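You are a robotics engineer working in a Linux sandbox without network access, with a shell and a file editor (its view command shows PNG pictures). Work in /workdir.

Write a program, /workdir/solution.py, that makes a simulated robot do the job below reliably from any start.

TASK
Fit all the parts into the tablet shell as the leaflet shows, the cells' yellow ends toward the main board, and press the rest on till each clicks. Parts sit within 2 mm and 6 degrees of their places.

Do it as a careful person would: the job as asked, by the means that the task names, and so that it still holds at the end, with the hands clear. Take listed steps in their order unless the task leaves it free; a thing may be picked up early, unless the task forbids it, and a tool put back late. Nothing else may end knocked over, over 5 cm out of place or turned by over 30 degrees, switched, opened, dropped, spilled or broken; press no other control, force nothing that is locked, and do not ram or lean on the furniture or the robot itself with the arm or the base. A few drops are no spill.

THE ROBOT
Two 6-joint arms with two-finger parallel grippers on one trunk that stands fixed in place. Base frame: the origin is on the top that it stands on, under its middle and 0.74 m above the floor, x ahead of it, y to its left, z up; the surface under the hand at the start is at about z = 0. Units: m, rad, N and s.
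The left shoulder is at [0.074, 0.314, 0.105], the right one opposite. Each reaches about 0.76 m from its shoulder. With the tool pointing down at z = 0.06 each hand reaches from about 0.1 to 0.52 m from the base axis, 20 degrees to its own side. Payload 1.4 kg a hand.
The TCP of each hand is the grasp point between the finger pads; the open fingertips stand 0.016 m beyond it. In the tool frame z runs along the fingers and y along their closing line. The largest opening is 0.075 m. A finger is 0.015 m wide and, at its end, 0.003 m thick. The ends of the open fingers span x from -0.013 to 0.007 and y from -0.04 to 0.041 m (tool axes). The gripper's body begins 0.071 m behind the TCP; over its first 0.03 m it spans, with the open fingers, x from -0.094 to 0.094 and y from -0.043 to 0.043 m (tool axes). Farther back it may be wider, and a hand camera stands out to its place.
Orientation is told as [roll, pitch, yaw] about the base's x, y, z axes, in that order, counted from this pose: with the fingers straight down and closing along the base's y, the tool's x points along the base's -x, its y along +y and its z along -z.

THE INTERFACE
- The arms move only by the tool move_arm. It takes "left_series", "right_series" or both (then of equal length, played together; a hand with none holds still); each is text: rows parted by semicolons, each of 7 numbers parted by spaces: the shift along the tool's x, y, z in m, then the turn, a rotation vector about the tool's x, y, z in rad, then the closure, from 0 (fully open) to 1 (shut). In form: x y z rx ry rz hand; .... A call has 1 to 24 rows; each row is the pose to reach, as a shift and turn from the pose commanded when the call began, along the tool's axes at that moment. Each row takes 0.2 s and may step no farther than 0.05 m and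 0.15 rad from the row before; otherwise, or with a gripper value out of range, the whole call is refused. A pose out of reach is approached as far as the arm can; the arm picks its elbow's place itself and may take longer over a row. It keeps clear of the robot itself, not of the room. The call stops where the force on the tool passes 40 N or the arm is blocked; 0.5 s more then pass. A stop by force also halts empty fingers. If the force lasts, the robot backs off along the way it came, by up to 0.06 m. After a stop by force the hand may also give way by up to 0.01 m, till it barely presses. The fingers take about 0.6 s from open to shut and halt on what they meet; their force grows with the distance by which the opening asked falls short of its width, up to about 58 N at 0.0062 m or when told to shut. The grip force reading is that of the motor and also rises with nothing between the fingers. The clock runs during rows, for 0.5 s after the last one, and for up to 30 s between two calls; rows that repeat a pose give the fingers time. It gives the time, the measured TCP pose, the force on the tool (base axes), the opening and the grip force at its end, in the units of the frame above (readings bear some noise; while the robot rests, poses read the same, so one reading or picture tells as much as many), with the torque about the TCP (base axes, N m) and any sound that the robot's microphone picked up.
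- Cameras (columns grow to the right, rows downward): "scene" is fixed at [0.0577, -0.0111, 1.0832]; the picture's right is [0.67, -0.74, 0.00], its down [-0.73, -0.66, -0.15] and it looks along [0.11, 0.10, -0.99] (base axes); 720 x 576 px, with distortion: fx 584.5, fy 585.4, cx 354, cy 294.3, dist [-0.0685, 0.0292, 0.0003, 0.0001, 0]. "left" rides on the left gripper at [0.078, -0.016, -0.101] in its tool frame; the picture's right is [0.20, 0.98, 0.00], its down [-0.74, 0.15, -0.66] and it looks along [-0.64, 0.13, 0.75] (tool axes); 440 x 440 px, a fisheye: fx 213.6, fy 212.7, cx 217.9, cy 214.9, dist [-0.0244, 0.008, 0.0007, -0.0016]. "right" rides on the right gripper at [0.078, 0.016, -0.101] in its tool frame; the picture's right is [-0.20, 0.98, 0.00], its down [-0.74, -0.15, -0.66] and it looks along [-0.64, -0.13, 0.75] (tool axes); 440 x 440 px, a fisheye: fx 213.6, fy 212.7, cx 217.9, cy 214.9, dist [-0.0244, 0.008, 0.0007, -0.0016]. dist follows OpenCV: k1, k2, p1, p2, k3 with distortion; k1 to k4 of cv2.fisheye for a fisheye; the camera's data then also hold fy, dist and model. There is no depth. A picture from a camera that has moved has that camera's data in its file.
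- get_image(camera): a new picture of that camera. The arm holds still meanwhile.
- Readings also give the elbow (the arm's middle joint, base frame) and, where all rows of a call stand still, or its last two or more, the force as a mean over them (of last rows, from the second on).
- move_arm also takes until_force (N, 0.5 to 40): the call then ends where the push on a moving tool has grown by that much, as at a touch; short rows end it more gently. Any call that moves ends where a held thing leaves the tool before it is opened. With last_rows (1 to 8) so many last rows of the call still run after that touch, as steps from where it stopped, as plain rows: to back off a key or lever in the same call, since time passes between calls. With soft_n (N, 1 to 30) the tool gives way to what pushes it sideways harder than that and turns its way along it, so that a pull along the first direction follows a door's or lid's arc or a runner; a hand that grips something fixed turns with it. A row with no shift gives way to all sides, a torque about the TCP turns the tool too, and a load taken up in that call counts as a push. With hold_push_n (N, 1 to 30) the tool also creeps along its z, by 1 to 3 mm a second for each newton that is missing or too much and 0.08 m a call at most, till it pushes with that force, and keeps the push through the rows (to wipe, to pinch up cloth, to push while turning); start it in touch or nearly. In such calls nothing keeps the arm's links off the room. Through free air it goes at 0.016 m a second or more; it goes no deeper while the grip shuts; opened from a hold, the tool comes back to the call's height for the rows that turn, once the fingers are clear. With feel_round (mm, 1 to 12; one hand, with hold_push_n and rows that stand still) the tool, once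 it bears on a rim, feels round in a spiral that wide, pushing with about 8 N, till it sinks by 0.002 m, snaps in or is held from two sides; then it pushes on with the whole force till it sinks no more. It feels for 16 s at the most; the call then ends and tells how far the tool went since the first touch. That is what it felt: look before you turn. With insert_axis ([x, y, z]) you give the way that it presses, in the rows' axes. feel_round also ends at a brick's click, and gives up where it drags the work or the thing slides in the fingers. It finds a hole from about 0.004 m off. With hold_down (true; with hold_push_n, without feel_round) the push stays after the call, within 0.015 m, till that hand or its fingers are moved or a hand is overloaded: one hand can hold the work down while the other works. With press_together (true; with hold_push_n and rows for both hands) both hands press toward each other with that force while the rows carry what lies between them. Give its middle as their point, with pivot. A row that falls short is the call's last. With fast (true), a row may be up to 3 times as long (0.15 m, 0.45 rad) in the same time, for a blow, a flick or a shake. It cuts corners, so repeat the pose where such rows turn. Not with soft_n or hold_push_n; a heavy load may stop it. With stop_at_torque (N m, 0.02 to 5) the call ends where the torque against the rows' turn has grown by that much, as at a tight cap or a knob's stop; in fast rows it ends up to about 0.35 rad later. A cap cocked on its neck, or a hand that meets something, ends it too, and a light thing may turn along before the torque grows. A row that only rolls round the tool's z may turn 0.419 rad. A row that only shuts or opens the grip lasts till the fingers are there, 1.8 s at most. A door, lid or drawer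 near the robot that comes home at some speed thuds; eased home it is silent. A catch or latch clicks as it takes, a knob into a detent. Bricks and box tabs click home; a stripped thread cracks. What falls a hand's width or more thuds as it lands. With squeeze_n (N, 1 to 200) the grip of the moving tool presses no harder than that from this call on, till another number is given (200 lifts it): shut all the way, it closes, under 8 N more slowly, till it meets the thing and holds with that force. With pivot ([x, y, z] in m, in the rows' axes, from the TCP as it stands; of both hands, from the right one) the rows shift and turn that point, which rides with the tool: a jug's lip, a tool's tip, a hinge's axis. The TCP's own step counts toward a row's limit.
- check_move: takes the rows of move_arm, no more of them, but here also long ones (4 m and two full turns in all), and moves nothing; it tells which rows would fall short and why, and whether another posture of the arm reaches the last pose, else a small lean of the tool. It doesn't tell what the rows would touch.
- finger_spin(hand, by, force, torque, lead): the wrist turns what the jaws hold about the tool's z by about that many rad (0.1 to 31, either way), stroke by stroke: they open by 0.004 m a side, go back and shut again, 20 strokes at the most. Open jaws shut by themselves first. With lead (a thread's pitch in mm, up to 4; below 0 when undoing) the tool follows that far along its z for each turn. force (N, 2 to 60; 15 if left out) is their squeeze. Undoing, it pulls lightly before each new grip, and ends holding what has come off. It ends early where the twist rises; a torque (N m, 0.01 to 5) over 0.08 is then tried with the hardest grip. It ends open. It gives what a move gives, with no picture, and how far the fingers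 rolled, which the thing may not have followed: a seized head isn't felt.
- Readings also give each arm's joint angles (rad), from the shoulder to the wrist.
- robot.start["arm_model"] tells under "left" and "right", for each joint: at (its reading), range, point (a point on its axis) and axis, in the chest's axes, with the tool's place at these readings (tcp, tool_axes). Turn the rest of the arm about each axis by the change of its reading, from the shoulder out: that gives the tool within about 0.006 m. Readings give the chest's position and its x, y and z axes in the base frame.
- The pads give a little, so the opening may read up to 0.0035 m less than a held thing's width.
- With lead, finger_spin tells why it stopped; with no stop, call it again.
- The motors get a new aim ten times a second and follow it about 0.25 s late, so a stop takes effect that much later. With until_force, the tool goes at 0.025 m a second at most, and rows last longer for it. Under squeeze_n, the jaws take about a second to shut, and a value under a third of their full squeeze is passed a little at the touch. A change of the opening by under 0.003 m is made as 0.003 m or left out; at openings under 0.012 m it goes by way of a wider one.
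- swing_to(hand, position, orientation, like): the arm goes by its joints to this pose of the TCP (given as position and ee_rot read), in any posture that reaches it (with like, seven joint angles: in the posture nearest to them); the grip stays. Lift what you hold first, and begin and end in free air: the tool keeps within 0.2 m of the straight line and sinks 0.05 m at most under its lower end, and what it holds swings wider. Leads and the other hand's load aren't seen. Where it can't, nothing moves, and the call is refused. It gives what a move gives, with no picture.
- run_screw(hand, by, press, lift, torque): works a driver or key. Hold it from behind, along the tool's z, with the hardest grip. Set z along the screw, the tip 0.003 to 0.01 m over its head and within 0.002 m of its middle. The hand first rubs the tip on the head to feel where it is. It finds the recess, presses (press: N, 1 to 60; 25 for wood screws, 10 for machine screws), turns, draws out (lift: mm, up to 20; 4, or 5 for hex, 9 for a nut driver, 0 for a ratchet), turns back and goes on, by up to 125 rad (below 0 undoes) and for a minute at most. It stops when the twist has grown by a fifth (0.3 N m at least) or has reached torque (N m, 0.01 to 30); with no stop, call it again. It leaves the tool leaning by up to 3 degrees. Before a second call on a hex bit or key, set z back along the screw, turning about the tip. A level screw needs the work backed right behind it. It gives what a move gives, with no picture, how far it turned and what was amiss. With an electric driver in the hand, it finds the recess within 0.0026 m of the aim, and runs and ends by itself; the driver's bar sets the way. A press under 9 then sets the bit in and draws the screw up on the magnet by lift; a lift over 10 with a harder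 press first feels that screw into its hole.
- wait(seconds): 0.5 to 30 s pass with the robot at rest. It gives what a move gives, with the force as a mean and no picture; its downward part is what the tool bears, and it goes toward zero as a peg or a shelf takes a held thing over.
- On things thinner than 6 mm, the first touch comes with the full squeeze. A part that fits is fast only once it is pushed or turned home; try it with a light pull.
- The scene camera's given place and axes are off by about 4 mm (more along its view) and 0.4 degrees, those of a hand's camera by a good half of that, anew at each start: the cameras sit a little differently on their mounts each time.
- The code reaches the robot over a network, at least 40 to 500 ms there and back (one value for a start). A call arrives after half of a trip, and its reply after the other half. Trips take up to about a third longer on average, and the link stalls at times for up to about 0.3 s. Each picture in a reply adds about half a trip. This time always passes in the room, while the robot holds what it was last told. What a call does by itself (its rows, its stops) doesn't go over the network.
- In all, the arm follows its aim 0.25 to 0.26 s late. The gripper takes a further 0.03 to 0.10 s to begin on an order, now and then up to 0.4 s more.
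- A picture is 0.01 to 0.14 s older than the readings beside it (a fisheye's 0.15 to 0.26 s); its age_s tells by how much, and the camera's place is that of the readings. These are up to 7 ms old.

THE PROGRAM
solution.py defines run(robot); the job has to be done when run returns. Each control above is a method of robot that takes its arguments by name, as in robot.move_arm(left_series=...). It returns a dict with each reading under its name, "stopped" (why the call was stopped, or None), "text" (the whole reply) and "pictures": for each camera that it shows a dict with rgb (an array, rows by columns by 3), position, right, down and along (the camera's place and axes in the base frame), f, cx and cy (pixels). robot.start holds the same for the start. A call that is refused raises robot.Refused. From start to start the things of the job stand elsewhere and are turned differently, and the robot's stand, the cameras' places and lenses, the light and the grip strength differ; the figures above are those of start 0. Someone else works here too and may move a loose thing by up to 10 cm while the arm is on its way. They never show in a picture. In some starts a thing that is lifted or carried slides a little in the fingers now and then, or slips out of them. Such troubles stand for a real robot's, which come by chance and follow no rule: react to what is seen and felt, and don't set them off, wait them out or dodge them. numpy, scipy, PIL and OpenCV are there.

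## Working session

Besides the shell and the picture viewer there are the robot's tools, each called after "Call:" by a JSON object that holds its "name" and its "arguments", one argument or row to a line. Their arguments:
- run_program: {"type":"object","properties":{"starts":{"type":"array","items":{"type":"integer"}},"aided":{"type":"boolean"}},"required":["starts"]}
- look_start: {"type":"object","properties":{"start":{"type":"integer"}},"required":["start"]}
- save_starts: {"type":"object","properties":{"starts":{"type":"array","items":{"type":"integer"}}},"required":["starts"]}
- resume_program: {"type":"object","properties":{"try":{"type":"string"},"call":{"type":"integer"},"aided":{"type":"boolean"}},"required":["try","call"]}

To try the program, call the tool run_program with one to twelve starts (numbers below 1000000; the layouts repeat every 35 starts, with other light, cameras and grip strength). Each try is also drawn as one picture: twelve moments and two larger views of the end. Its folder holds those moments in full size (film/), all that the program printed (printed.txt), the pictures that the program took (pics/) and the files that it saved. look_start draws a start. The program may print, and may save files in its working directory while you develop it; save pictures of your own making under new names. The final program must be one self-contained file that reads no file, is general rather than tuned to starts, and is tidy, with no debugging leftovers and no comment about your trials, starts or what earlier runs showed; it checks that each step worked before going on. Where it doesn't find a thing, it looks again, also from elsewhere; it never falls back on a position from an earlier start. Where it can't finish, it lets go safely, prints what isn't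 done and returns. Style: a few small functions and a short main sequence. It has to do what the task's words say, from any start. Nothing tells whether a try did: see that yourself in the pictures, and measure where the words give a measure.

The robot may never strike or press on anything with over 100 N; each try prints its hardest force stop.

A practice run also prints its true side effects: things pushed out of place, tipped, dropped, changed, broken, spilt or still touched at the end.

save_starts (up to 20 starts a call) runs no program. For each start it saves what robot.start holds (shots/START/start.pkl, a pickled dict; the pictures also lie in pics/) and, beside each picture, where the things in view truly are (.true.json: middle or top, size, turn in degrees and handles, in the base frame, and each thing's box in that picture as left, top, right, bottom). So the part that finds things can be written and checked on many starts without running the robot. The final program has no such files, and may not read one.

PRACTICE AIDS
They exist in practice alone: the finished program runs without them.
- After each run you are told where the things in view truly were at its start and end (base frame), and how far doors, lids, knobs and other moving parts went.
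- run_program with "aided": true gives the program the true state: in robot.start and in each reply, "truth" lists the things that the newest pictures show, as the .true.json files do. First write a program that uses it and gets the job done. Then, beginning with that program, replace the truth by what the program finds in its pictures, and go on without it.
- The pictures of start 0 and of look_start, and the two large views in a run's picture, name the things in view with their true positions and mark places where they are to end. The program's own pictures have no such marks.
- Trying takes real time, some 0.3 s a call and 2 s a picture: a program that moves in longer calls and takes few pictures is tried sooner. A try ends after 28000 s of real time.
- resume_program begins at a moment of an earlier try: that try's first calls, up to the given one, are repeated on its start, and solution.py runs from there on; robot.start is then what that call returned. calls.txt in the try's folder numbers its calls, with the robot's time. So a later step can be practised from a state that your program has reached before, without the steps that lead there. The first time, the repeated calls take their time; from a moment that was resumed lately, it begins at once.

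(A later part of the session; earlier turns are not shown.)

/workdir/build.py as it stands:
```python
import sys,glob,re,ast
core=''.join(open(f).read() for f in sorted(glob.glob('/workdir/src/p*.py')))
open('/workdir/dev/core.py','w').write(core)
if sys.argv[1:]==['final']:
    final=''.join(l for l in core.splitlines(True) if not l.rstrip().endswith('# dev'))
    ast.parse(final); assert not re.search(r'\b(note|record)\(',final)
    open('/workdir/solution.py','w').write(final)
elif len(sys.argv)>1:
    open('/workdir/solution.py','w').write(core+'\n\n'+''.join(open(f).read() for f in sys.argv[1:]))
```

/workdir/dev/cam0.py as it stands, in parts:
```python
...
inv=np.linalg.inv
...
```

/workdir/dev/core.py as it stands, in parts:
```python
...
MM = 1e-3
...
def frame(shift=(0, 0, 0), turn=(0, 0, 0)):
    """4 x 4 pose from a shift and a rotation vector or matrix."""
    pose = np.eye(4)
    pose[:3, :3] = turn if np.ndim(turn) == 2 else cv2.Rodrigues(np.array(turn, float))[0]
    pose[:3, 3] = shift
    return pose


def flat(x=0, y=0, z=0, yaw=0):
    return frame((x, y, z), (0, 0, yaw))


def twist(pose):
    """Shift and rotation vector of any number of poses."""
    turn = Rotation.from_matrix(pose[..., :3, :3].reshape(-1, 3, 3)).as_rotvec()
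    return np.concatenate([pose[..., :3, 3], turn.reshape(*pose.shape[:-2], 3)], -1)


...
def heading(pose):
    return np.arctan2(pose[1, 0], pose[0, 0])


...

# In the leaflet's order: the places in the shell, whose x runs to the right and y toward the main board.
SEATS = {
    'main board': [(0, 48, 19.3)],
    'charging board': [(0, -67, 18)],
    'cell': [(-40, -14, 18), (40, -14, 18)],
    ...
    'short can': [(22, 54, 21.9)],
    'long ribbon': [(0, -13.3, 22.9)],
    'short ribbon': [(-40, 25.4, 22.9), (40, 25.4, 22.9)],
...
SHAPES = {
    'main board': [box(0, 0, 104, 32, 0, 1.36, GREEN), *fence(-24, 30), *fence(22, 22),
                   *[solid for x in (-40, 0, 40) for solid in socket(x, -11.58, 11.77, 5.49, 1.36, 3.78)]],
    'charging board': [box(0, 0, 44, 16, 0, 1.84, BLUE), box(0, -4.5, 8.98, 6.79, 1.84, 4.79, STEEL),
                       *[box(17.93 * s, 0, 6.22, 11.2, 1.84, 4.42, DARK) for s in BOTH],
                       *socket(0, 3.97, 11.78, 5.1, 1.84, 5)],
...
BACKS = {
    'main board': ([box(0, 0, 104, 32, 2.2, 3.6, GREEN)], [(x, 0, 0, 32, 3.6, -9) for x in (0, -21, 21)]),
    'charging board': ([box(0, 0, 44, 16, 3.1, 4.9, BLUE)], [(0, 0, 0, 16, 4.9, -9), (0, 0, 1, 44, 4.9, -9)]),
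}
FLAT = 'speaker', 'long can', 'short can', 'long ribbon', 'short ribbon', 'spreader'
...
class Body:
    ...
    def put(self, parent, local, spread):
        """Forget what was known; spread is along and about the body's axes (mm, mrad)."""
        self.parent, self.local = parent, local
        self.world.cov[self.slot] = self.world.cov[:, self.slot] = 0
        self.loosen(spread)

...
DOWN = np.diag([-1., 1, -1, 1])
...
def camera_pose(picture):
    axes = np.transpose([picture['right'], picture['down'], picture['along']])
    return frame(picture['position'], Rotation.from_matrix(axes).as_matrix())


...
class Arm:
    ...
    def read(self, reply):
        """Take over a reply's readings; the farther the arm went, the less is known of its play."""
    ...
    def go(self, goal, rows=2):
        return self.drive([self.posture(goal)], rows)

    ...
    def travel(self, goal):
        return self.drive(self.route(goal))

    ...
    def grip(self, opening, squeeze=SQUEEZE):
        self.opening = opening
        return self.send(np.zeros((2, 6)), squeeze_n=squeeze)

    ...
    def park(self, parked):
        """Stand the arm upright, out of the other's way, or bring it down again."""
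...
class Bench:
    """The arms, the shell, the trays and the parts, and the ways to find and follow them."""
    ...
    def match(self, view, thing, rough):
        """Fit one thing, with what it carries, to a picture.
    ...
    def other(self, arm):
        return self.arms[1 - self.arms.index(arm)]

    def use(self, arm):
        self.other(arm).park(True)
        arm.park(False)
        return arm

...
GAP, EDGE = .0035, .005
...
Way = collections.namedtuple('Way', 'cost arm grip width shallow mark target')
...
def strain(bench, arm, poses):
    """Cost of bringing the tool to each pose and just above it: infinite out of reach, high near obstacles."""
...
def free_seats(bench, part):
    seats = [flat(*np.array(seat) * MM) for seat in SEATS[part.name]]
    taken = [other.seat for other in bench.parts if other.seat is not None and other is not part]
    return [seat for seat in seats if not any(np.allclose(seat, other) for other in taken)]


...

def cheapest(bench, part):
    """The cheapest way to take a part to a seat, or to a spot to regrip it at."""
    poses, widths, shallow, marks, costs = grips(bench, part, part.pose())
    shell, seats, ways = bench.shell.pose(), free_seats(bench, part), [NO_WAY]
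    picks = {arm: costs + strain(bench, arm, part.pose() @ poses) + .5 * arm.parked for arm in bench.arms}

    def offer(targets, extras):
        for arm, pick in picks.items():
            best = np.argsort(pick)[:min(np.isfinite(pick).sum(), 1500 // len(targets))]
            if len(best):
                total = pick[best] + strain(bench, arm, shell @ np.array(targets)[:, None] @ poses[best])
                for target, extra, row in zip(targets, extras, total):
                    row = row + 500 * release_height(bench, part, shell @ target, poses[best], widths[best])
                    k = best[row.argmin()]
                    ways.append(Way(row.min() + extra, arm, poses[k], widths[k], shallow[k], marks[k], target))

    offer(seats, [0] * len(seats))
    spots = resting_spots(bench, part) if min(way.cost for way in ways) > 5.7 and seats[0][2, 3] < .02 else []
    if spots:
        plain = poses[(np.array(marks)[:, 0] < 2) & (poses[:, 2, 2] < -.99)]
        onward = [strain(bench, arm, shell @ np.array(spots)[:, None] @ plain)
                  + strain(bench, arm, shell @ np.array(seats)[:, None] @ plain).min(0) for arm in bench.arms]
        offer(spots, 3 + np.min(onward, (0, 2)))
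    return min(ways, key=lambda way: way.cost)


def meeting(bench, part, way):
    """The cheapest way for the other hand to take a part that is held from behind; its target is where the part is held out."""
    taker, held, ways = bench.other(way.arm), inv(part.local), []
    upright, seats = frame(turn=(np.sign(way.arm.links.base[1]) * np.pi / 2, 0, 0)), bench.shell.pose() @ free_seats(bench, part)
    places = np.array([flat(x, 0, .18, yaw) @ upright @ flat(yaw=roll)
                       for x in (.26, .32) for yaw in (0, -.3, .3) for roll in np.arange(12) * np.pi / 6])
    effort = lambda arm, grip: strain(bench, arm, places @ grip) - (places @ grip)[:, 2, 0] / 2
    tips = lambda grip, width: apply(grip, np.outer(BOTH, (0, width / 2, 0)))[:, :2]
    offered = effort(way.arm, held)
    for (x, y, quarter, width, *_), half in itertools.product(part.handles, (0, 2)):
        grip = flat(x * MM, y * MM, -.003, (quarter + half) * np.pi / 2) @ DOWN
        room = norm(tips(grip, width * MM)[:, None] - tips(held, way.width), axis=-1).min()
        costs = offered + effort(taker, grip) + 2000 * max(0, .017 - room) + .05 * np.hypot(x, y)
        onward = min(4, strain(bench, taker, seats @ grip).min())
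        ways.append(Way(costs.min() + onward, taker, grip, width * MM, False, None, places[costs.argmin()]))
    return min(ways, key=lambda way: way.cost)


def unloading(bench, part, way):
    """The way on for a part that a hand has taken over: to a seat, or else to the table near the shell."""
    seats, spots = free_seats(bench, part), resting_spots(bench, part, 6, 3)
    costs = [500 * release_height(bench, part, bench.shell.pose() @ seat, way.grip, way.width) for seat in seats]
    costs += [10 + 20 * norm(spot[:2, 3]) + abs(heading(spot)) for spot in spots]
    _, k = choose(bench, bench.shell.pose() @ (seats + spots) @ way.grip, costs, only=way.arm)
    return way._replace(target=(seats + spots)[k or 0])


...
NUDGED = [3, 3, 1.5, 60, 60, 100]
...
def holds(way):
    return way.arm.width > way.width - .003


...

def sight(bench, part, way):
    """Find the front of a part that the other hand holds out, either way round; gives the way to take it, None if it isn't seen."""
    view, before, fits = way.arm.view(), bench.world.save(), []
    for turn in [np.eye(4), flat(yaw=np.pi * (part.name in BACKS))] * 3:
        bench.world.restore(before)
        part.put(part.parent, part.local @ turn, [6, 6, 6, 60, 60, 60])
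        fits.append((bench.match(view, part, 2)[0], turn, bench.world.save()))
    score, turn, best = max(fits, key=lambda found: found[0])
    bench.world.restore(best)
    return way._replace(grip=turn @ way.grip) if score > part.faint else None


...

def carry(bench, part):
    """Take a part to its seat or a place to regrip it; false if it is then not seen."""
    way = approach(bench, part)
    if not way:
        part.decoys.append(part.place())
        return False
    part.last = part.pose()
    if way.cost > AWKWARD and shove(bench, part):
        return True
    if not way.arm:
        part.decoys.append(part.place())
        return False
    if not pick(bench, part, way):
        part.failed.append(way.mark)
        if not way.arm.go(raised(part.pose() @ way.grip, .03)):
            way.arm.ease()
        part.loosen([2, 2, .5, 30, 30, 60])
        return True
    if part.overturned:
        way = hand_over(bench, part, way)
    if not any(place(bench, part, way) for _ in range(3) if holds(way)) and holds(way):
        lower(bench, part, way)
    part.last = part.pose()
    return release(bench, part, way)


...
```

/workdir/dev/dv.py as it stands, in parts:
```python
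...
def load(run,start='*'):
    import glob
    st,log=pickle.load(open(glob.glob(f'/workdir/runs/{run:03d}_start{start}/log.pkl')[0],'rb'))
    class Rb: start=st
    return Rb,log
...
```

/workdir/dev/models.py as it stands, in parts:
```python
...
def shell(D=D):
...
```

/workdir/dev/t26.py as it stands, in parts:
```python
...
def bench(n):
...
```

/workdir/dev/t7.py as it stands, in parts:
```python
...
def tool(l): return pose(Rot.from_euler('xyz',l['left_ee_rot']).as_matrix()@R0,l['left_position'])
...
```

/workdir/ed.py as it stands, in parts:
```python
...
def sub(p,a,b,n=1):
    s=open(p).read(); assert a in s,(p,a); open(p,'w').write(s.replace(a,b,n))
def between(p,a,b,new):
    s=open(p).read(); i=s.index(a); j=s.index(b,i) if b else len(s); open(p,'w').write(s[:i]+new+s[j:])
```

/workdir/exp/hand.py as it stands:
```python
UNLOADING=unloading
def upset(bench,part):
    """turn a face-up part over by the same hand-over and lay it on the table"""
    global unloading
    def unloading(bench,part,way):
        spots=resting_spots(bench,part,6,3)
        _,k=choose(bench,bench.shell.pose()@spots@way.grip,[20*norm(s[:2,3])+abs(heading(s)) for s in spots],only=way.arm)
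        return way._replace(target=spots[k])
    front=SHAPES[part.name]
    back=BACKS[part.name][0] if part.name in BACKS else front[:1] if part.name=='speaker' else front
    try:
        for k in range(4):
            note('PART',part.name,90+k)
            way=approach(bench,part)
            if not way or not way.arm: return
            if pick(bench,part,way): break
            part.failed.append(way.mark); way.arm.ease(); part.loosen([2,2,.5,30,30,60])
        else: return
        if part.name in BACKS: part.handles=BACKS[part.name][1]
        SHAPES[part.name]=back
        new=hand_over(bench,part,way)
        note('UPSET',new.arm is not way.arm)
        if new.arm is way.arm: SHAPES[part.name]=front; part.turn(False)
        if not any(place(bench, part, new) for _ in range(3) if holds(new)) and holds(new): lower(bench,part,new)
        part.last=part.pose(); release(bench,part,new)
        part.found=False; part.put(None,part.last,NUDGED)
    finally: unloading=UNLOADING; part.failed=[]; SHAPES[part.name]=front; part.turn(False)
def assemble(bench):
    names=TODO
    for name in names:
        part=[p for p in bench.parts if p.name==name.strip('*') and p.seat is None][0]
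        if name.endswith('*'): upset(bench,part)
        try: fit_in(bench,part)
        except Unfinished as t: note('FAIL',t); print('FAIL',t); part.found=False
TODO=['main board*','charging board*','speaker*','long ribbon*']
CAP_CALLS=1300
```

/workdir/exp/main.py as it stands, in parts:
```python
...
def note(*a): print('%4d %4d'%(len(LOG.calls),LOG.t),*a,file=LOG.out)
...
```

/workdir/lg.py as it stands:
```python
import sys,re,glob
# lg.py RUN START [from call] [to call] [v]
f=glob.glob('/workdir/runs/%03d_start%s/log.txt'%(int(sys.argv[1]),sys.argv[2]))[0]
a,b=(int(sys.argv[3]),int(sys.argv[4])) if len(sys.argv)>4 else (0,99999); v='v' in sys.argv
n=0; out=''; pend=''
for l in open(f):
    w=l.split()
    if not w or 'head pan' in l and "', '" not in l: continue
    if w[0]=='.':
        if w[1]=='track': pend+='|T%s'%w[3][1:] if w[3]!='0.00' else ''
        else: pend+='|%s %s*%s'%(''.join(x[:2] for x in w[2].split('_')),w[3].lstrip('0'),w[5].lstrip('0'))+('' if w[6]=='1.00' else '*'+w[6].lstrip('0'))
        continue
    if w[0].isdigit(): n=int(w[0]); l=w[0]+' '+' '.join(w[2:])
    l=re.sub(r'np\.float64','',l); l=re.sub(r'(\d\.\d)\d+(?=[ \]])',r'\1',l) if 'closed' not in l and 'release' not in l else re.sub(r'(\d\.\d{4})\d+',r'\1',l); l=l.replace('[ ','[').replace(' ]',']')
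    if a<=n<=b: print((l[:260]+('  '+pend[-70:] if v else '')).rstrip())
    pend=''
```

View /workdir/v/a.png

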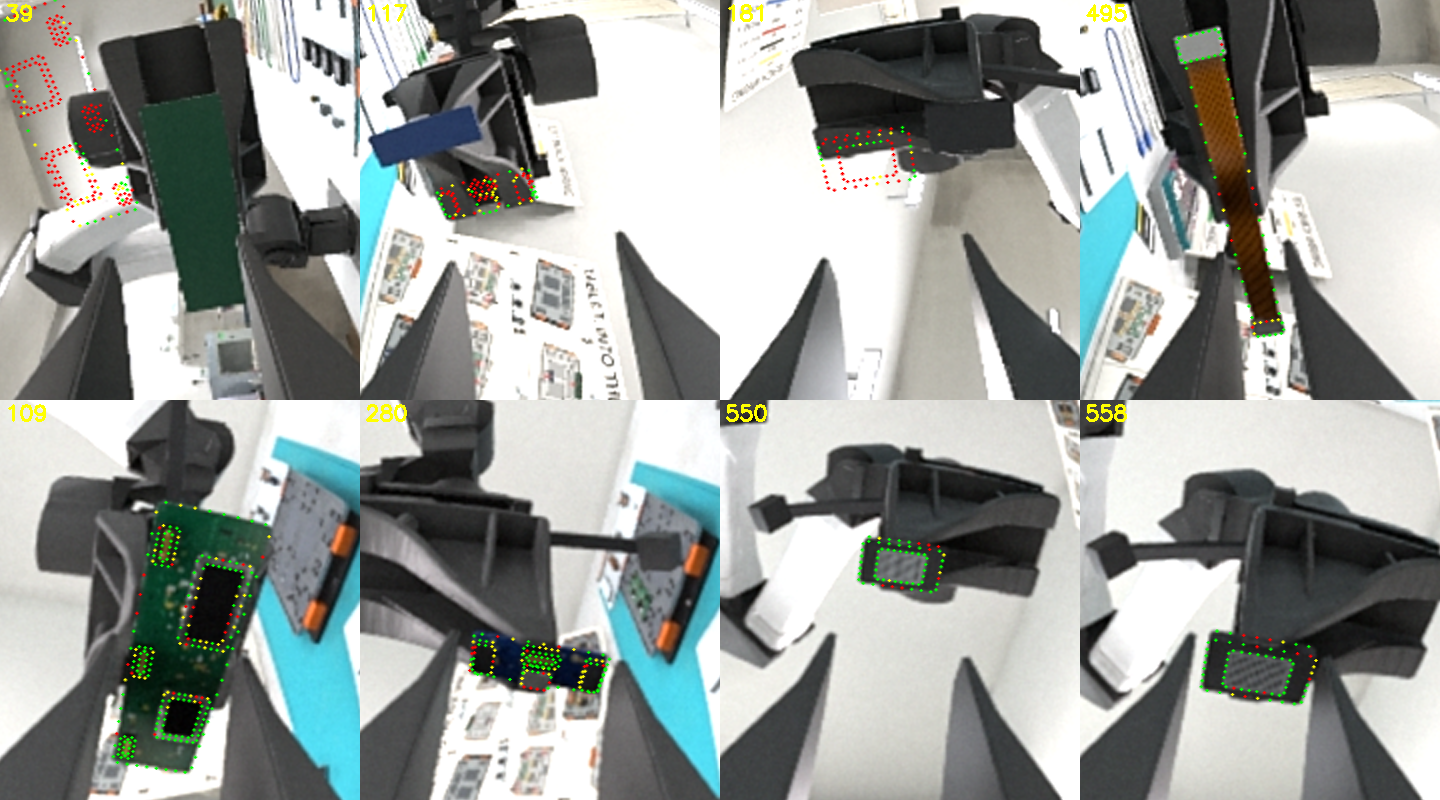

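```bash
cd /workdir && python3 lg.py 63 425 29 560 | grep -A1 'meeting' | grep ' meet ' | cut -c1-100; cat > /tmp/e3.py <<'EOF'
from ed import *
sub(P,'''def cheapest(bench, part):''','''def onward(bench, spots, seats, poses, most=np.inf):
    """For each spot, the strain of taking a part on from there with one of these grips; that at the seat counts up to a limit."""
    at = lambda arm, places: strain(bench, arm, bench.shell.pose() @ np.array(places)[:, None] @ poses)
    return np.min([at(arm, spots) + np.minimum(most, at(arm, seats).min(0)) for arm in bench.arms], (0, 2))


def cheapest(bench, part):''')
between(P,'''        plain = poses[(np.array(marks)''','''    return min(ways, key=lambda way: way.cost)''','''        offer(spots, 3 + onward(bench, spots, seats, poses[(np.array(marks)[:, 0] < 2) & (poses[:, 2, 2] < -.99)]))
''')
sub(P,'''        onward = min(4, strain(bench, taker, seats @ grip).min())
        ways.append(Way(costs.min() + onward, taker,''','''        costs += min(4, strain(bench, taker, seats @ grip).min())
        ways.append(Way(costs.min(), taker,''')
sub(P,'''    costs += [10 + 20 * norm(spot[:2, 3]) + abs(heading(spot)) for spot in spots]
''','''    if spots:
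        poses = np.array([way.grip, way.grip @ flat(yaw=np.pi)])
        costs += list(8 + 20 * norm(np.array(spots)[:, :2, 3], axis=1) + 2 * onward(bench, spots, seats, poses, 10))
''')
between(J,'def sight(','def carry(','''def glimpse(bench, part, arm, view, pose, spread):
    """Fit a part near a pose as one hand alone sees it, which leaves the belief about the arms as it is; gives how well, and where."""
    part.put(arm.tool, inv(arm.tool.pose()) @ pose, spread)
    return bench.match(view, part, 2)[0], part.pose()


def sight(bench, part, way):
    """Find the front of a part that the other hand holds out, either way round; gives the way to take it there, None if it isn't seen."""
    view, held, fits = way.arm.view(), part.pose(), []
    for x, y, half in itertools.product(*[np.arange(-2, 3) * .012] * 2, range(1 + (part.name in BACKS))):
        turn = flat(yaw=half * np.pi)
        fits.append((*glimpse(bench, part, way.arm, view, held @ flat(x, y) @ turn, [6, 6, 8, 70, 70, 70]), turn))
    score, pose, turn = max(fits, key=lambda found: found[0])
    note('   sight', '%.2f' % score, twist(inv(held) @ pose) * 1e3)  # dev
    return way._replace(grip=turn @ way.grip, target=pose) if score > part.faint else None


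def take_over(bench, part, way, depth):
    """Reach in steps for a part in the other hand, so much deeper than it seems to need, and shut; false unless it is then held."""
    arm, pose = way.arm, way.target
    for short in .03, .015, .005, -depth:
        for attempt in range(5):
            arm.go(pose @ way.grip @ flat(z=-short))
            spread = np.array([1, 1, 1, 15, 15, 15]) * (1 + 60 * short)
            seen, pose = glimpse(bench, part, arm, arm.view(), pose, spread)
            miss = twist(inv(pose @ way.grip @ flat(z=-short)) @ arm.tool.pose()) / MM
            note('   meet', short, miss, '%.2f' % seen)  # dev
            if seen > part.faint / 2 and (abs(miss) < np.array([1.5, 1, 1, 40, 40, 40]) * (1 + attempt / 4 + 40 * short)).all():
                break
        else:
            return False
    arm.grip(0)
    note('   took', arm.width * 1e3, way.width * 1e3, arm.force)  # dev
    return abs(arm.width - way.width) < .003


def hand_over(bench, part, way):
    """Pass a part that is held by its back to the other hand, which so has it face up; gives the way on of the hand that has it."""
    giver, held, back = way.arm, part.local, frame((0, 0, part.corners[:, 2].max()), (0, np.pi, 0))
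    part.put(giver.tool, held @ back, NUDGED)
    taking = meeting(bench, part, way)
    note('   meeting', taking.cost, twist(taking.target), twist(taking.grip) * 1e3)  # dev
    part.turn(False)
    giver.travel(giver.folded)
    taking.arm.park(False)
    for depth in 0, .002, .004:
        taking.arm.grip(taking.width + 2 * GAP + .002)
        taking.arm.travel(taking.target @ taking.grip @ flat(z=-.05))
        part.put(giver.tool, held @ back, NUDGED)
        giver.travel(taking.target @ inv(part.local))
        seen = holds(way) and sight(bench, part, taking)
        if seen and take_over(bench, part, seen, depth):
            giver.grip(way.width + 2 * GAP)
            part.put(seen.arm.tool, inv(seen.grip), [1.5, 1.5, 1.5, 50, 50, 40])
            way = seen
            break
    else:
        taking.arm.grip(taking.width + 2 * GAP)
        part.turn(part.name in BACKS)
        part.put(giver.tool, held, [1, 1, 1, 40, 40, 20])
    empty = bench.other(way.arm)
    empty.go(empty.tool.pose() @ flat(z=-.06))
    bench.use(way.arm).travel(way.arm.folded)
    return way if way.arm is giver else unloading(bench, part, way)


''')
EOF
PYTHONPATH=. python3 /tmp/e3.py && python3 - <<'EOF'
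import json
L={423:['main board*','charging board*','speaker*'],425:['main board','charging board','long ribbon*','short ribbon*'],
   417:['main board','long can*','short can*','spreader*'],420:['speaker*','charging board*','speaker*'],
   418:['main board*','cell','cell','short ribbon*']}
K={round(json.load(open(f'/workdir/runs/061_start{s}/pics/000_scene.json'))['position'][0],3):v for s,v in L.items()}
s=open('/workdir/exp/hand.py').read()
s=s[:s.index('TODO=[')]+f'TODO={K}\nCAP_CALLS=640\n'
s=s.replace("names=TODO","x=bench.robot.start['pictures']['scene']['position'][0]; names=TODO[min(TODO,key=lambda k:abs(k-x))]")
s=s.replace("[20*norm(s[:2,3])+abs(heading(s)) for s in spots]","20*norm(np.array(spots)[:,:2,3],axis=1)+2*onward(bench,spots,free_seats(bench,part),np.array([way.grip,way.grip@flat(yaw=np.pi)]),10)")
s=s.replace("""        part.found=False; part.put(None,part.last,NUDGED)
    finally: unloading=UNLOADING; part.failed=[]; SHAPES[part.name]=front; part.turn(False)""","""        flipped=new.arm is not way.arm
        if part.name in BACKS: part.found=False; part.put(None,part.last,NUDGED)
    finally: unloading=UNLOADING; part.failed=[]; SHAPES[part.name]=front; part.turn(False)
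    if flipped and part.name in FLAT: part.overturned=True""")
open('/workdir/exp/hand.py','w').write(s); print(K)
EOF
python3 build.py exp/main.py exp/hand.py && cat > dev/t163.py <<'EOF'
from dv import *
import core; core.note=print; core.record=lambda *a:0
class R: start=pickle.load(open('/workdir/shots/5/start.pkl','rb'))
b=Bench(R); b.shell.local=flat(.315,-.41,0,-np.pi/2); b.shell.found=True
b.trays[0].put(None,flat(.25,-.105,0,np.radians(-107)),[0]*6); b.trays[0].found=True
Arm.admits=lambda s,g:True; Arm.park=lambda s,p:0
for name in 'long ribbon','speaker','main board':
  part=[p for p in b.parts if p.name==name][0]; part.turn(True)
  x,y,q,w,*_=part.handles[0]
  for half in 0,2:
    way=Way(0,b.arms[0],flat(0,0,-.003,(q+half)*np.pi/2)@DOWN,w*MM,False,None,None)
    t=time.time(); w2=unloading(b,part,way); p=b.shell.pose()@w2.target
    part.turn(False); part.put(None,p,[0]*6); part.found=True; c=cheapest(b,part)
    print(name,p[:3,3]*1e3,np.degrees(heading(p)),'%.1fs'%(time.time()-t),c.cost,c.arm and c.arm.side,c.arm and c.target[:3,3]*1e3); part.found=False
EOF
python3 dev/t163.py
```

```text
38 meet 0.0 [0.0 6.2 1.6 -1.3 2.3 -13.9] 0.76
103 meet 0.0 [0.1 0.1 0.0 -1.6 1.5 -2.0] 0.77
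196 meet 0.0 [2.1 0.1 -8.1 16.9 32.7 -8.8] 0.76
272 meet 0.0 [2.0 0.1 -0.0 9.6 -59.0 23.5] 0.60
359 meet 0.0 [0.8 1.4 -0.0 -3.4 -27.3 -6.2] 0.54
552 meet 0.0 [2.9 -1.3 -0.3 -16.3 5.3 -2.9] 0.73
{0.025: ['main board*', 'charging board*', 'speaker*'], -0.177: ['main board', 'charging board', 'long ribbon*', 'short ribbon*'], -0.534: ['main board', 'long can*', 'short can*', 'spreader*'], 0.028: ['speaker*', 'charging board*', 'speaker*'], -0.064: ['main board*', 'cell', 'cell', 'short ribbon*']}
long ribbon [  83.67 -110.      0.  ] 180.0 0.5s inf None None
long ribbon [  83.67 -110.      0.  ] 0.0 0.5s 8.226286125112264 right [  0.  -13.3  22.9]
speaker [108. -50.   0.] 0.0 0.6s 2.51 right [-99. -48.  18.]
speaker [108. -50.   0.] 180.0 0.6s 2.51 right [-99. -48.  18.]
main board [  83.59 -110.      0.  ] -90.0 0.8s 3.2251395846515267 right [ 0.  48.  19.3]
main board [  83.59 -110.      0.  ] 90.0 0.8s 2.8209999999999997 right [ 0.  48.  19.3]
```

```bash
cd /workdir && ls && wc -l src/*.py && cat build.py && cat exp/hand.py
```

```text
__pycache__
bak
build.py
dev
ed.py
exp
lg.py
ls.py
pics
runs
shots
solution.py
src
st.py
start0
tab.py
v
  103 src/p1_geometry.py
  148 src/p2_shapes.py
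   77 src/p3_belief.py
  288 src/p4_vision.py
   58 src/p4b_search.py
  281 src/p5_arm.py
  324 src/p6_bench.py
  221 src/p7_plan.py
  435 src/p8_job.py
 1935 total
import sys,glob,re,ast
core=''.join(open(f).read() for f in sorted(glob.glob('/workdir/src/p*.py')))
open('/workdir/dev/core.py','w').write(core)
if sys.argv[1:]==['final']:
    final=''.join(l for l in core.splitlines(True) if not l.rstrip().endswith('# dev'))
    ast.parse(final); assert not re.search(r'\b(note|record)\(',final)
    open('/workdir/solution.py','w').write(final)
elif len(sys.argv)>1:
    open('/workdir/solution.py','w').write(core+'\n\n'+''.join(open(f).read() for f in sys.argv[1:]))
UNLOADING=unloading
def upset(bench,part):
    """turn a face-up part over by the same hand-over and lay it on the table"""
    global unloading
    def unloading(bench,part,way):
        spots=resting_spots(bench,part,6,3)
        _,k=choose(bench,bench.shell.pose()@spots@way.grip,20*norm(np.array(spots)[:,:2,3],axis=1)+2*onward(bench,spots,free_seats(bench,part),np.array([way.grip,way.grip@flat(yaw=np.pi)]),10),only=way.arm)
        return way._replace(target=spots[k])
    front=SHAPES[part.name]
    back=BACKS[part.name][0] if part.name in BACKS else front[:1] if part.name=='speaker' else front
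    try:
        for k in range(4):
            note('PART',part.name,90+k)
            way=approach(bench,part)
            if not way or not way.arm: return
            if pick(bench,part,way): break
            part.failed.append(way.mark); way.arm.ease(); part.loosen([2,2,.5,30,30,60])
        else: return
        if part.name in BACKS: part.handles=BACKS[part.name][1]
        SHAPES[part.name]=back
        new=hand_over(bench,part,way)
        note('UPSET',new.arm is not way.arm)
        if new.arm is way.arm: SHAPES[part.name]=front; part.turn(False)
        if not any(place(bench, part, new) for _ in range(3) if holds(new)) and holds(new): lower(bench,part,new)
        part.last=part.pose(); release(bench,part,new)
        flipped=new.arm is not way.arm
        if part.name in BACKS: part.found=False; part.put(None,part.last,NUDGED)
    finally: unloading=UNLOADING; part.failed=[]; SHAPES[part.name]=front; part.turn(False)
    if flipped and part.name in FLAT: part.overturned=True
def assemble(bench):
    x=bench.robot.start['pictures']['scene']['position'][0]; names=TODO[min(TODO,key=lambda k:abs(k-x))]
    for name in names:
        part=[p for p in bench.parts if p.name==name.strip('*') and p.seat is None][0]
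        if name.endswith('*'): upset(bench,part)
        try: fit_in(bench,part)
        except Unfinished as t: note('FAIL',t); print('FAIL',t); part.found=False
TODO={0.025: ['main board*', 'charging board*', 'speaker*'], -0.177: ['main board', 'charging board', 'long ribbon*', 'short ribbon*'], -0.534: ['main board', 'long can*', 'short can*', 'spreader*'], 0.028: ['speaker*', 'charging board*', 'speaker*'], -0.064: ['main board*', 'cell', 'cell', 'short ribbon*']}
CAP_CALLS=640
```

```bash
cd /workdir && cat src/p7_plan.py
```

```text
# ---------------------------------------------------------------- choosing a grip

HULL = np.array([(.076, 0, -.14, 1), (-.01, .064, -.09, 1), (-.01, -.064, -.09, 1), (-.056, 0, -.13, 1)])
BULK = np.array([.015, .03, .03, .06, .05, .055])
SPREAD = np.transpose([(0, .045 * side, 0, 1) for side in BOTH])
KNUCKLE = MM * np.array([(-8.5, 3.5, -4), (-12, 3.5, -8), (-17, 4, -13), (-21, 6, -18), (-25, 7, -23), (-30, 8, -28), (-36, 14, -36), (-42, 20, -45)])
GAP, EDGE = .0035, .005
REFUSALS = 30
Way = collections.namedtuple('Way', 'cost arm grip width shallow mark target')
NO_WAY = Way(np.inf, *[None] * 6)


def strain(bench, arm, poses):
    """Cost of bringing the tool to each pose and just above it: infinite out of reach, high near obstacles."""
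    links, both = arm.links, np.array([poses, raised(poses, .015)])
    angles, miss = links.inverse(both)
    reached = ((norm(miss[..., :3], axis=-1) < MM) & (norm(miss[..., 3:], axis=-1) < .01)).all(0)
    spare = np.minimum(angles - links.limits[0], links.limits[1] - angles).min((0, -1))
    hull = np.stack([*(poses @ point for point in HULL), links.joint(angles[0], 2), links.joint(angles[0], 4)], -2)[..., :3]
    x, y, z = np.moveaxis(apply(inv(bench.shell.pose()), hull), -1, 0)
    base = np.where(z < .19, .085 - norm(hull[..., :2] - links.base[:2], axis=-1), -1)
    post, wall, table = .08 - norm(hull[..., :2] - (-.04, 0), axis=-1), x - .5, .02 - z
    leaflet, rack = np.minimum(y - .18 - .25 * z, .26 - abs(x - .04)), np.minimum(y - .16 - .6 * z, -.4 - x)
    crowded = np.maximum(0, (np.max([base, post, wall, table, leaflet, rack], 0) + BULK).max(-1))
    x, y, z, _ = np.moveaxis(inv(bench.shell.pose()) @ poses @ SPREAD, -2, 0)
    crowded = crowded + .03 * ((x < -.405) & (y > .125) & (z < .055)).any(-1)
    reached &= (wall + BULK).max(-1) < .024
    reached &= (links.sense * angles[0, ..., 0] > -np.pi / 2) | (apply(inv(bench.shell.pose()), links.base)[0] < .25)
    for posture in arm.barred:
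        reached &= norm((angles[0] - posture) / [.1, .1, .1, .1, .1, .3], axis=-1) > 1
    return np.where(reached, 12 * np.maximum(0, .2 - spare) + 35 * np.maximum(0, 1 - angles[0, ..., 2]) ** 2 + 150 * crowded, np.inf)


def finger_room(poses, widths, gap, things, margin=.0007):
    """How far the tool can sink from each pose, with the fingers anywhere from widths apart to gap wider a side."""
    rings = [(x, y, 0) for x in (-.0053, -.0018, .0018, .0053) for y in np.linspace(0, gap + .0028, 3)]
    rings += [(x, y, z) for x, thickness, z in KNUCKLE for y in (.001, gap + thickness)]
    points = np.array(rings) + np.multiply.outer(widths, [0, .5, 0])[..., None, :]
    points = np.concatenate([points, points * [1, -1, 1]], -2)
    points = points @ np.swapaxes(poses[..., :3, :3], -1, -2) + poses[..., None, :3, 3]
    return headroom(points, things, margin).min(-1)


def grips(bench, part, pose, gap=GAP, lifting=True):
    """Ways to take a part at a pose: tool poses in its axes, widths, whether the tips must touch down, marks, costs.

    They touch down where they can't get enough of the part's sides between them otherwise,
    but not beside a ledge that they would then grip too, and they keep well above the guides round a small part.
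    Narrow grips leave the part on the camera's side."""
    ways = itertools.product(enumerate(part.handles), (0, 2), np.arange(-6, 7) / 10, (0, -.15, .15))
    poses, sizes, marks, costs = [], [], [], []
    for (k, (x, y, quarter, *size)), half, lean, roll in ways:
        if lean < -.25 or not roll:
            poses.append(flat(x * MM, y * MM, 0, (quarter + half) * np.pi / 2) @ frame(turn=(roll, lean, 0)) @ DOWN)
            sizes.append(size)
            marks.append((k, half, lean > .15))
            hidden = poses[-1][:2, 0] @ (x, y) * MM / part.radius * (size[0] < 13)
            costs.append(4 * abs(lean) + 12 * lean ** 2 + 25 * abs(roll) + .06 * np.hypot(x, y) + .01 * size[0] + 1.6 * hidden
                         + 1.5 * part.failed.count(marks[-1]))
    poses, (widths, top, lowest) = np.array(poses), np.transpose(sizes) * MM
    dip = .0053 * abs(poses[:, 2, 0])
    footprint, height = bench.ground(part, pose, 1)
    afloat = min(0, pose[2, 3]) + max(0, (apply(pose, footprint)[:, 2] - height).min() - MM)
    below = [afloat - finger_room(pose @ poses, *sweep, bench.known(part), margin)
             for *sweep, margin in ((widths, gap, .0007), (widths, 0, .002), (widths + 2 * gap, 0, .0007))]
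    ground, inner, outer = np.maximum(lowest + dip, below)
    bite, guided = top + dip - ground, (lowest == 0) & (below[0] > below[2] + MM)
    scant = bite < (.004 if lifting else .002)
    ledge = scant & (guided | (np.maximum(ground, inner) > outer + MM)) & lifting
    shallow = scant & ~ledge
    tipping = (lowest > 0) & (headroom(apply(pose, poses[:, :3, 3] + (0, 0, .002)), bench.known(part)) > .005)
    poses[:, 2, 3] = np.where(shallow, ground, np.maximum(top - .0045 + dip / 2, ground + .0007 + MM * guided * (bite > .0025)))
    costs = costs + np.maximum(0, .003 - bite) * 700 + 4 * (bite < .0016) + 8 * (bite < .0012) + 3 * tipping + 3 * ledge
    return poses, widths, shallow, marks, costs


def release_height(bench, part, target, poses, widths):
    """How high above a target the part is let go, so that the fingers stay clear."""
    return np.maximum(.0033, .0012 - finger_room(target @ poses, widths, .002, bench.known(part)))


def choose(bench, poses, costs, limit=np.inf, only=None):
    """The arm and the number of the cheapest tool pose within a limit of strain that the robot agrees to, if there is one."""
    arms = [only] if only else bench.arms
    for _ in range(REFUSALS):
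        strains = np.array([strain(bench, arm, poses) for arm in arms])
        moves = [1.5 * arm.parked + norm(twist(inv(arm.tool.pose()) @ poses)[:, 3:], axis=1) / 2 for arm in arms]
        total = np.where(strains < limit, strains, np.inf) + costs + moves
        a, k = np.unravel_index(total.argmin(), total.shape)
        if total[a, k] == np.inf:
            break
        if bench.use(arms[a]).admits(poses[k]):
            return arms[a], k
    return None, None


def pressing(bench, point, ahead):
    """The arm and the turn of its tool for pressing on a point with the lower edge of the fingertips, which must not trail if they move ahead."""
    ways = list(itertools.product(np.arange(16) * np.pi / 8, (-.12, -.25, -.4, -.55, -.7, .12, .25, .4)))
    turns = np.array([flat(yaw=yaw) @ frame(turn=(0, lean, 0)) @ DOWN @ flat(np.sign(lean) * EDGE) for yaw, lean in ways])
    poses, leans = flat(*point) @ turns, np.array(ways)[:, 1]
    room = finger_room(poses, np.zeros(len(poses)), 0, bench.known())
    costs = 5 * abs(leans) + (leans > 0) + 700 * np.maximum(0, room.max() - room - MM) + 20 * (turns[:, :3, 3] @ ahead > 1e-6)
    arm, k = choose(bench, poses, costs)
    return arm, arm and turns[k]


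def free_seats(bench, part):
    seats = [flat(*np.array(seat) * MM) for seat in SEATS[part.name]]
    taken = [other.seat for other in bench.parts if other.seat is not None and other is not part]
    return [seat for seat in seats if not any(np.allclose(seat, other) for other in taken)]


def resting_spots(bench, part, columns=2, rows=1):
    """Free places on the table in front of the shell, in the shell's axes."""
    shell = bench.shell.pose()
    places = itertools.product(np.arange(-columns, columns + 1) * .06, .097 + np.arange(rows) * .04, np.arange(8) * np.pi / 4)
    spots = [flat(x, -y - max(part.radius, .03), 0, yaw) for x, y, yaw in places]
    ring = np.array(list(itertools.product(np.linspace(-1, 1, 9), np.linspace(-1, 1, 9), [0]))) * (part.corners.max(0) + .012)
    points = np.array([apply(shell @ spot, ring) for spot in spots])
    free = (headroom(points, bench.known(part)) > points[..., 2] - MM).all(1)
    for x, y, _ in [(0, 0, 0)] + [arm.links.base for arm in bench.arms]:
        free &= (norm(points[..., :2] - (x, y), axis=-1) > (.11 if y else .06)).all(1)
    return [spot for spot, ok in zip(spots, free) if ok]


def onward(bench, spots, seats, poses, most=np.inf):
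    """For each spot, the strain of taking a part on from there with one of these grips; that at the seat counts up to a limit."""
    at = lambda arm, places: strain(bench, arm, bench.shell.pose() @ np.array(places)[:, None] @ poses)
    return np.min([at(arm, spots) + np.minimum(most, at(arm, seats).min(0)) for arm in bench.arms], (0, 2))


def cheapest(bench, part):
    """The cheapest way to take a part to a seat, or to a spot to regrip it at."""
    poses, widths, shallow, marks, costs = grips(bench, part, part.pose())
    shell, seats, ways = bench.shell.pose(), free_seats(bench, part), [NO_WAY]
    picks = {arm: costs + strain(bench, arm, part.pose() @ poses) + .5 * arm.parked for arm in bench.arms}

    def offer(targets, extras):
        for arm, pick in picks.items():
            best = np.argsort(pick)[:min(np.isfinite(pick).sum(), 1500 // len(targets))]
            if len(best):
                total = pick[best] + strain(bench, arm, shell @ np.array(targets)[:, None] @ poses[best])
                for target, extra, row in zip(targets, extras, total):
                    row = row + 500 * release_height(bench, part, shell @ target, poses[best], widths[best])
                    k = best[row.argmin()]
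                    ways.append(Way(row.min() + extra, arm, poses[k], widths[k], shallow[k], marks[k], target))

    offer(seats, [0] * len(seats))
    spots = resting_spots(bench, part) if min(way.cost for way in ways) > 5.7 and seats[0][2, 3] < .02 else []
    if spots:
        offer(spots, 3 + onward(bench, spots, seats, poses[(np.array(marks)[:, 0] < 2) & (poses[:, 2, 2] < -.99)]))
    return min(ways, key=lambda way: way.cost)


def meeting(bench, part, way):
    """The cheapest way for the other hand to take a part that is held from behind; its target is where the part is held out."""
    taker, held, ways = bench.other(way.arm), inv(part.local), []
    upright, seats = frame(turn=(np.sign(way.arm.links.base[1]) * np.pi / 2, 0, 0)), bench.shell.pose() @ free_seats(bench, part)
    places = np.array([flat(x, 0, .18, yaw) @ upright @ flat(yaw=roll)
                       for x in (.26, .32) for yaw in (0, -.3, .3) for roll in np.arange(12) * np.pi / 6])
    effort = lambda arm, grip: strain(bench, arm, places @ grip) - (places @ grip)[:, 2, 0] / 2
    tips = lambda grip, width: apply(grip, np.outer(BOTH, (0, width / 2, 0)))[:, :2]
    offered = effort(way.arm, held)
    for (x, y, quarter, width, *_), half in itertools.product(part.handles, (0, 2)):
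        grip = flat(x * MM, y * MM, -.003, (quarter + half) * np.pi / 2) @ DOWN
        room = norm(tips(grip, width * MM)[:, None] - tips(held, way.width), axis=-1).min()
        costs = offered + effort(taker, grip) + 2000 * max(0, .017 - room) + .05 * np.hypot(x, y)
        costs += min(4, strain(bench, taker, seats @ grip).min())
        ways.append(Way(costs.min(), taker, grip, width * MM, False, None, places[costs.argmin()]))
    return min(ways, key=lambda way: way.cost)


def unloading(bench, part, way):
    """The way on for a part that a hand has taken over: to a seat, or else to the table near the shell."""
    seats, spots = free_seats(bench, part), resting_spots(bench, part, 6, 3)
    costs = [500 * release_height(bench, part, bench.shell.pose() @ seat, way.grip, way.width) for seat in seats]
    if spots:
        poses = np.array([way.grip, way.grip @ flat(yaw=np.pi)])
        costs += list(8 + 20 * norm(np.array(spots)[:, :2, 3], axis=1) + 2 * onward(bench, spots, seats, poses, 10))
    _, k = choose(bench, bench.shell.pose() @ (seats + spots) @ way.grip, costs, only=way.arm)
    return way._replace(target=(seats + spots)[k or 0])


def plan(bench, part):
    """The cheapest way that the robot agrees to; its cost is infinite if there is none."""
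    for _ in range(REFUSALS):
        way = cheapest(bench, part)
        if way.arm: note('  plan %.1f' % way.cost, way.arm.side, 'lean %.2f' % way.grip[2, 0], way.mark, way.shallow, way.target[:3, 3] * 1e3)  # dev
        poses = part.pose(), way.arm and bench.shell.pose() @ way.target
        if not way.arm or all(bench.use(way.arm).admits(pose @ way.grip) for pose in poses):
            return way
    return NO_WAY


def awkwardness(bench, part, pose):
    """Cost of the easiest grip on a part at a pose."""
    poses, *_, costs = grips(bench, part, pose)
    best = np.argsort(costs)[:200]
    return min(30, *[(costs[best] + strain(bench, arm, pose @ poses[best])).min() for arm in bench.arms])


def better_place(bench, part):
    """A free spot behind a part, in its axes, and a push from there that makes it clearly easier to take; None if there is none."""
    pose, pushes = part.pose(), []
    bar = awkwardness(bench, part, pose) - 3
    for way in np.r_[np.eye(3)[:2], -np.eye(3)[:2]]:
        spot = -way * (part.corners.max(0) + .005)
        if abs(headroom(apply(pose, [spot]), bench.known(part), .004)[0]) > .0025:
            continue
        for length in np.arange(1, 20) * .007:
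            shift = flat(yaw=heading(pose))[:3, :3] @ way * length
            footprint, height = bench.ground(part, flat(*shift) @ pose, 1)
            rise = height - apply(pose, footprint)[:, 2]
            if rise.max() > .0025 or np.percentile(rise, 40) < -.003 or not bench.allowed(part, part.place() + shift):
                break
            pushes.append((awkwardness(bench, part, flat(*shift) @ pose) + 20 * length, spot, shift))
    cost, *push = min(pushes, key=lambda push: push[0], default=[bar])
    return push if cost < bar else None
```

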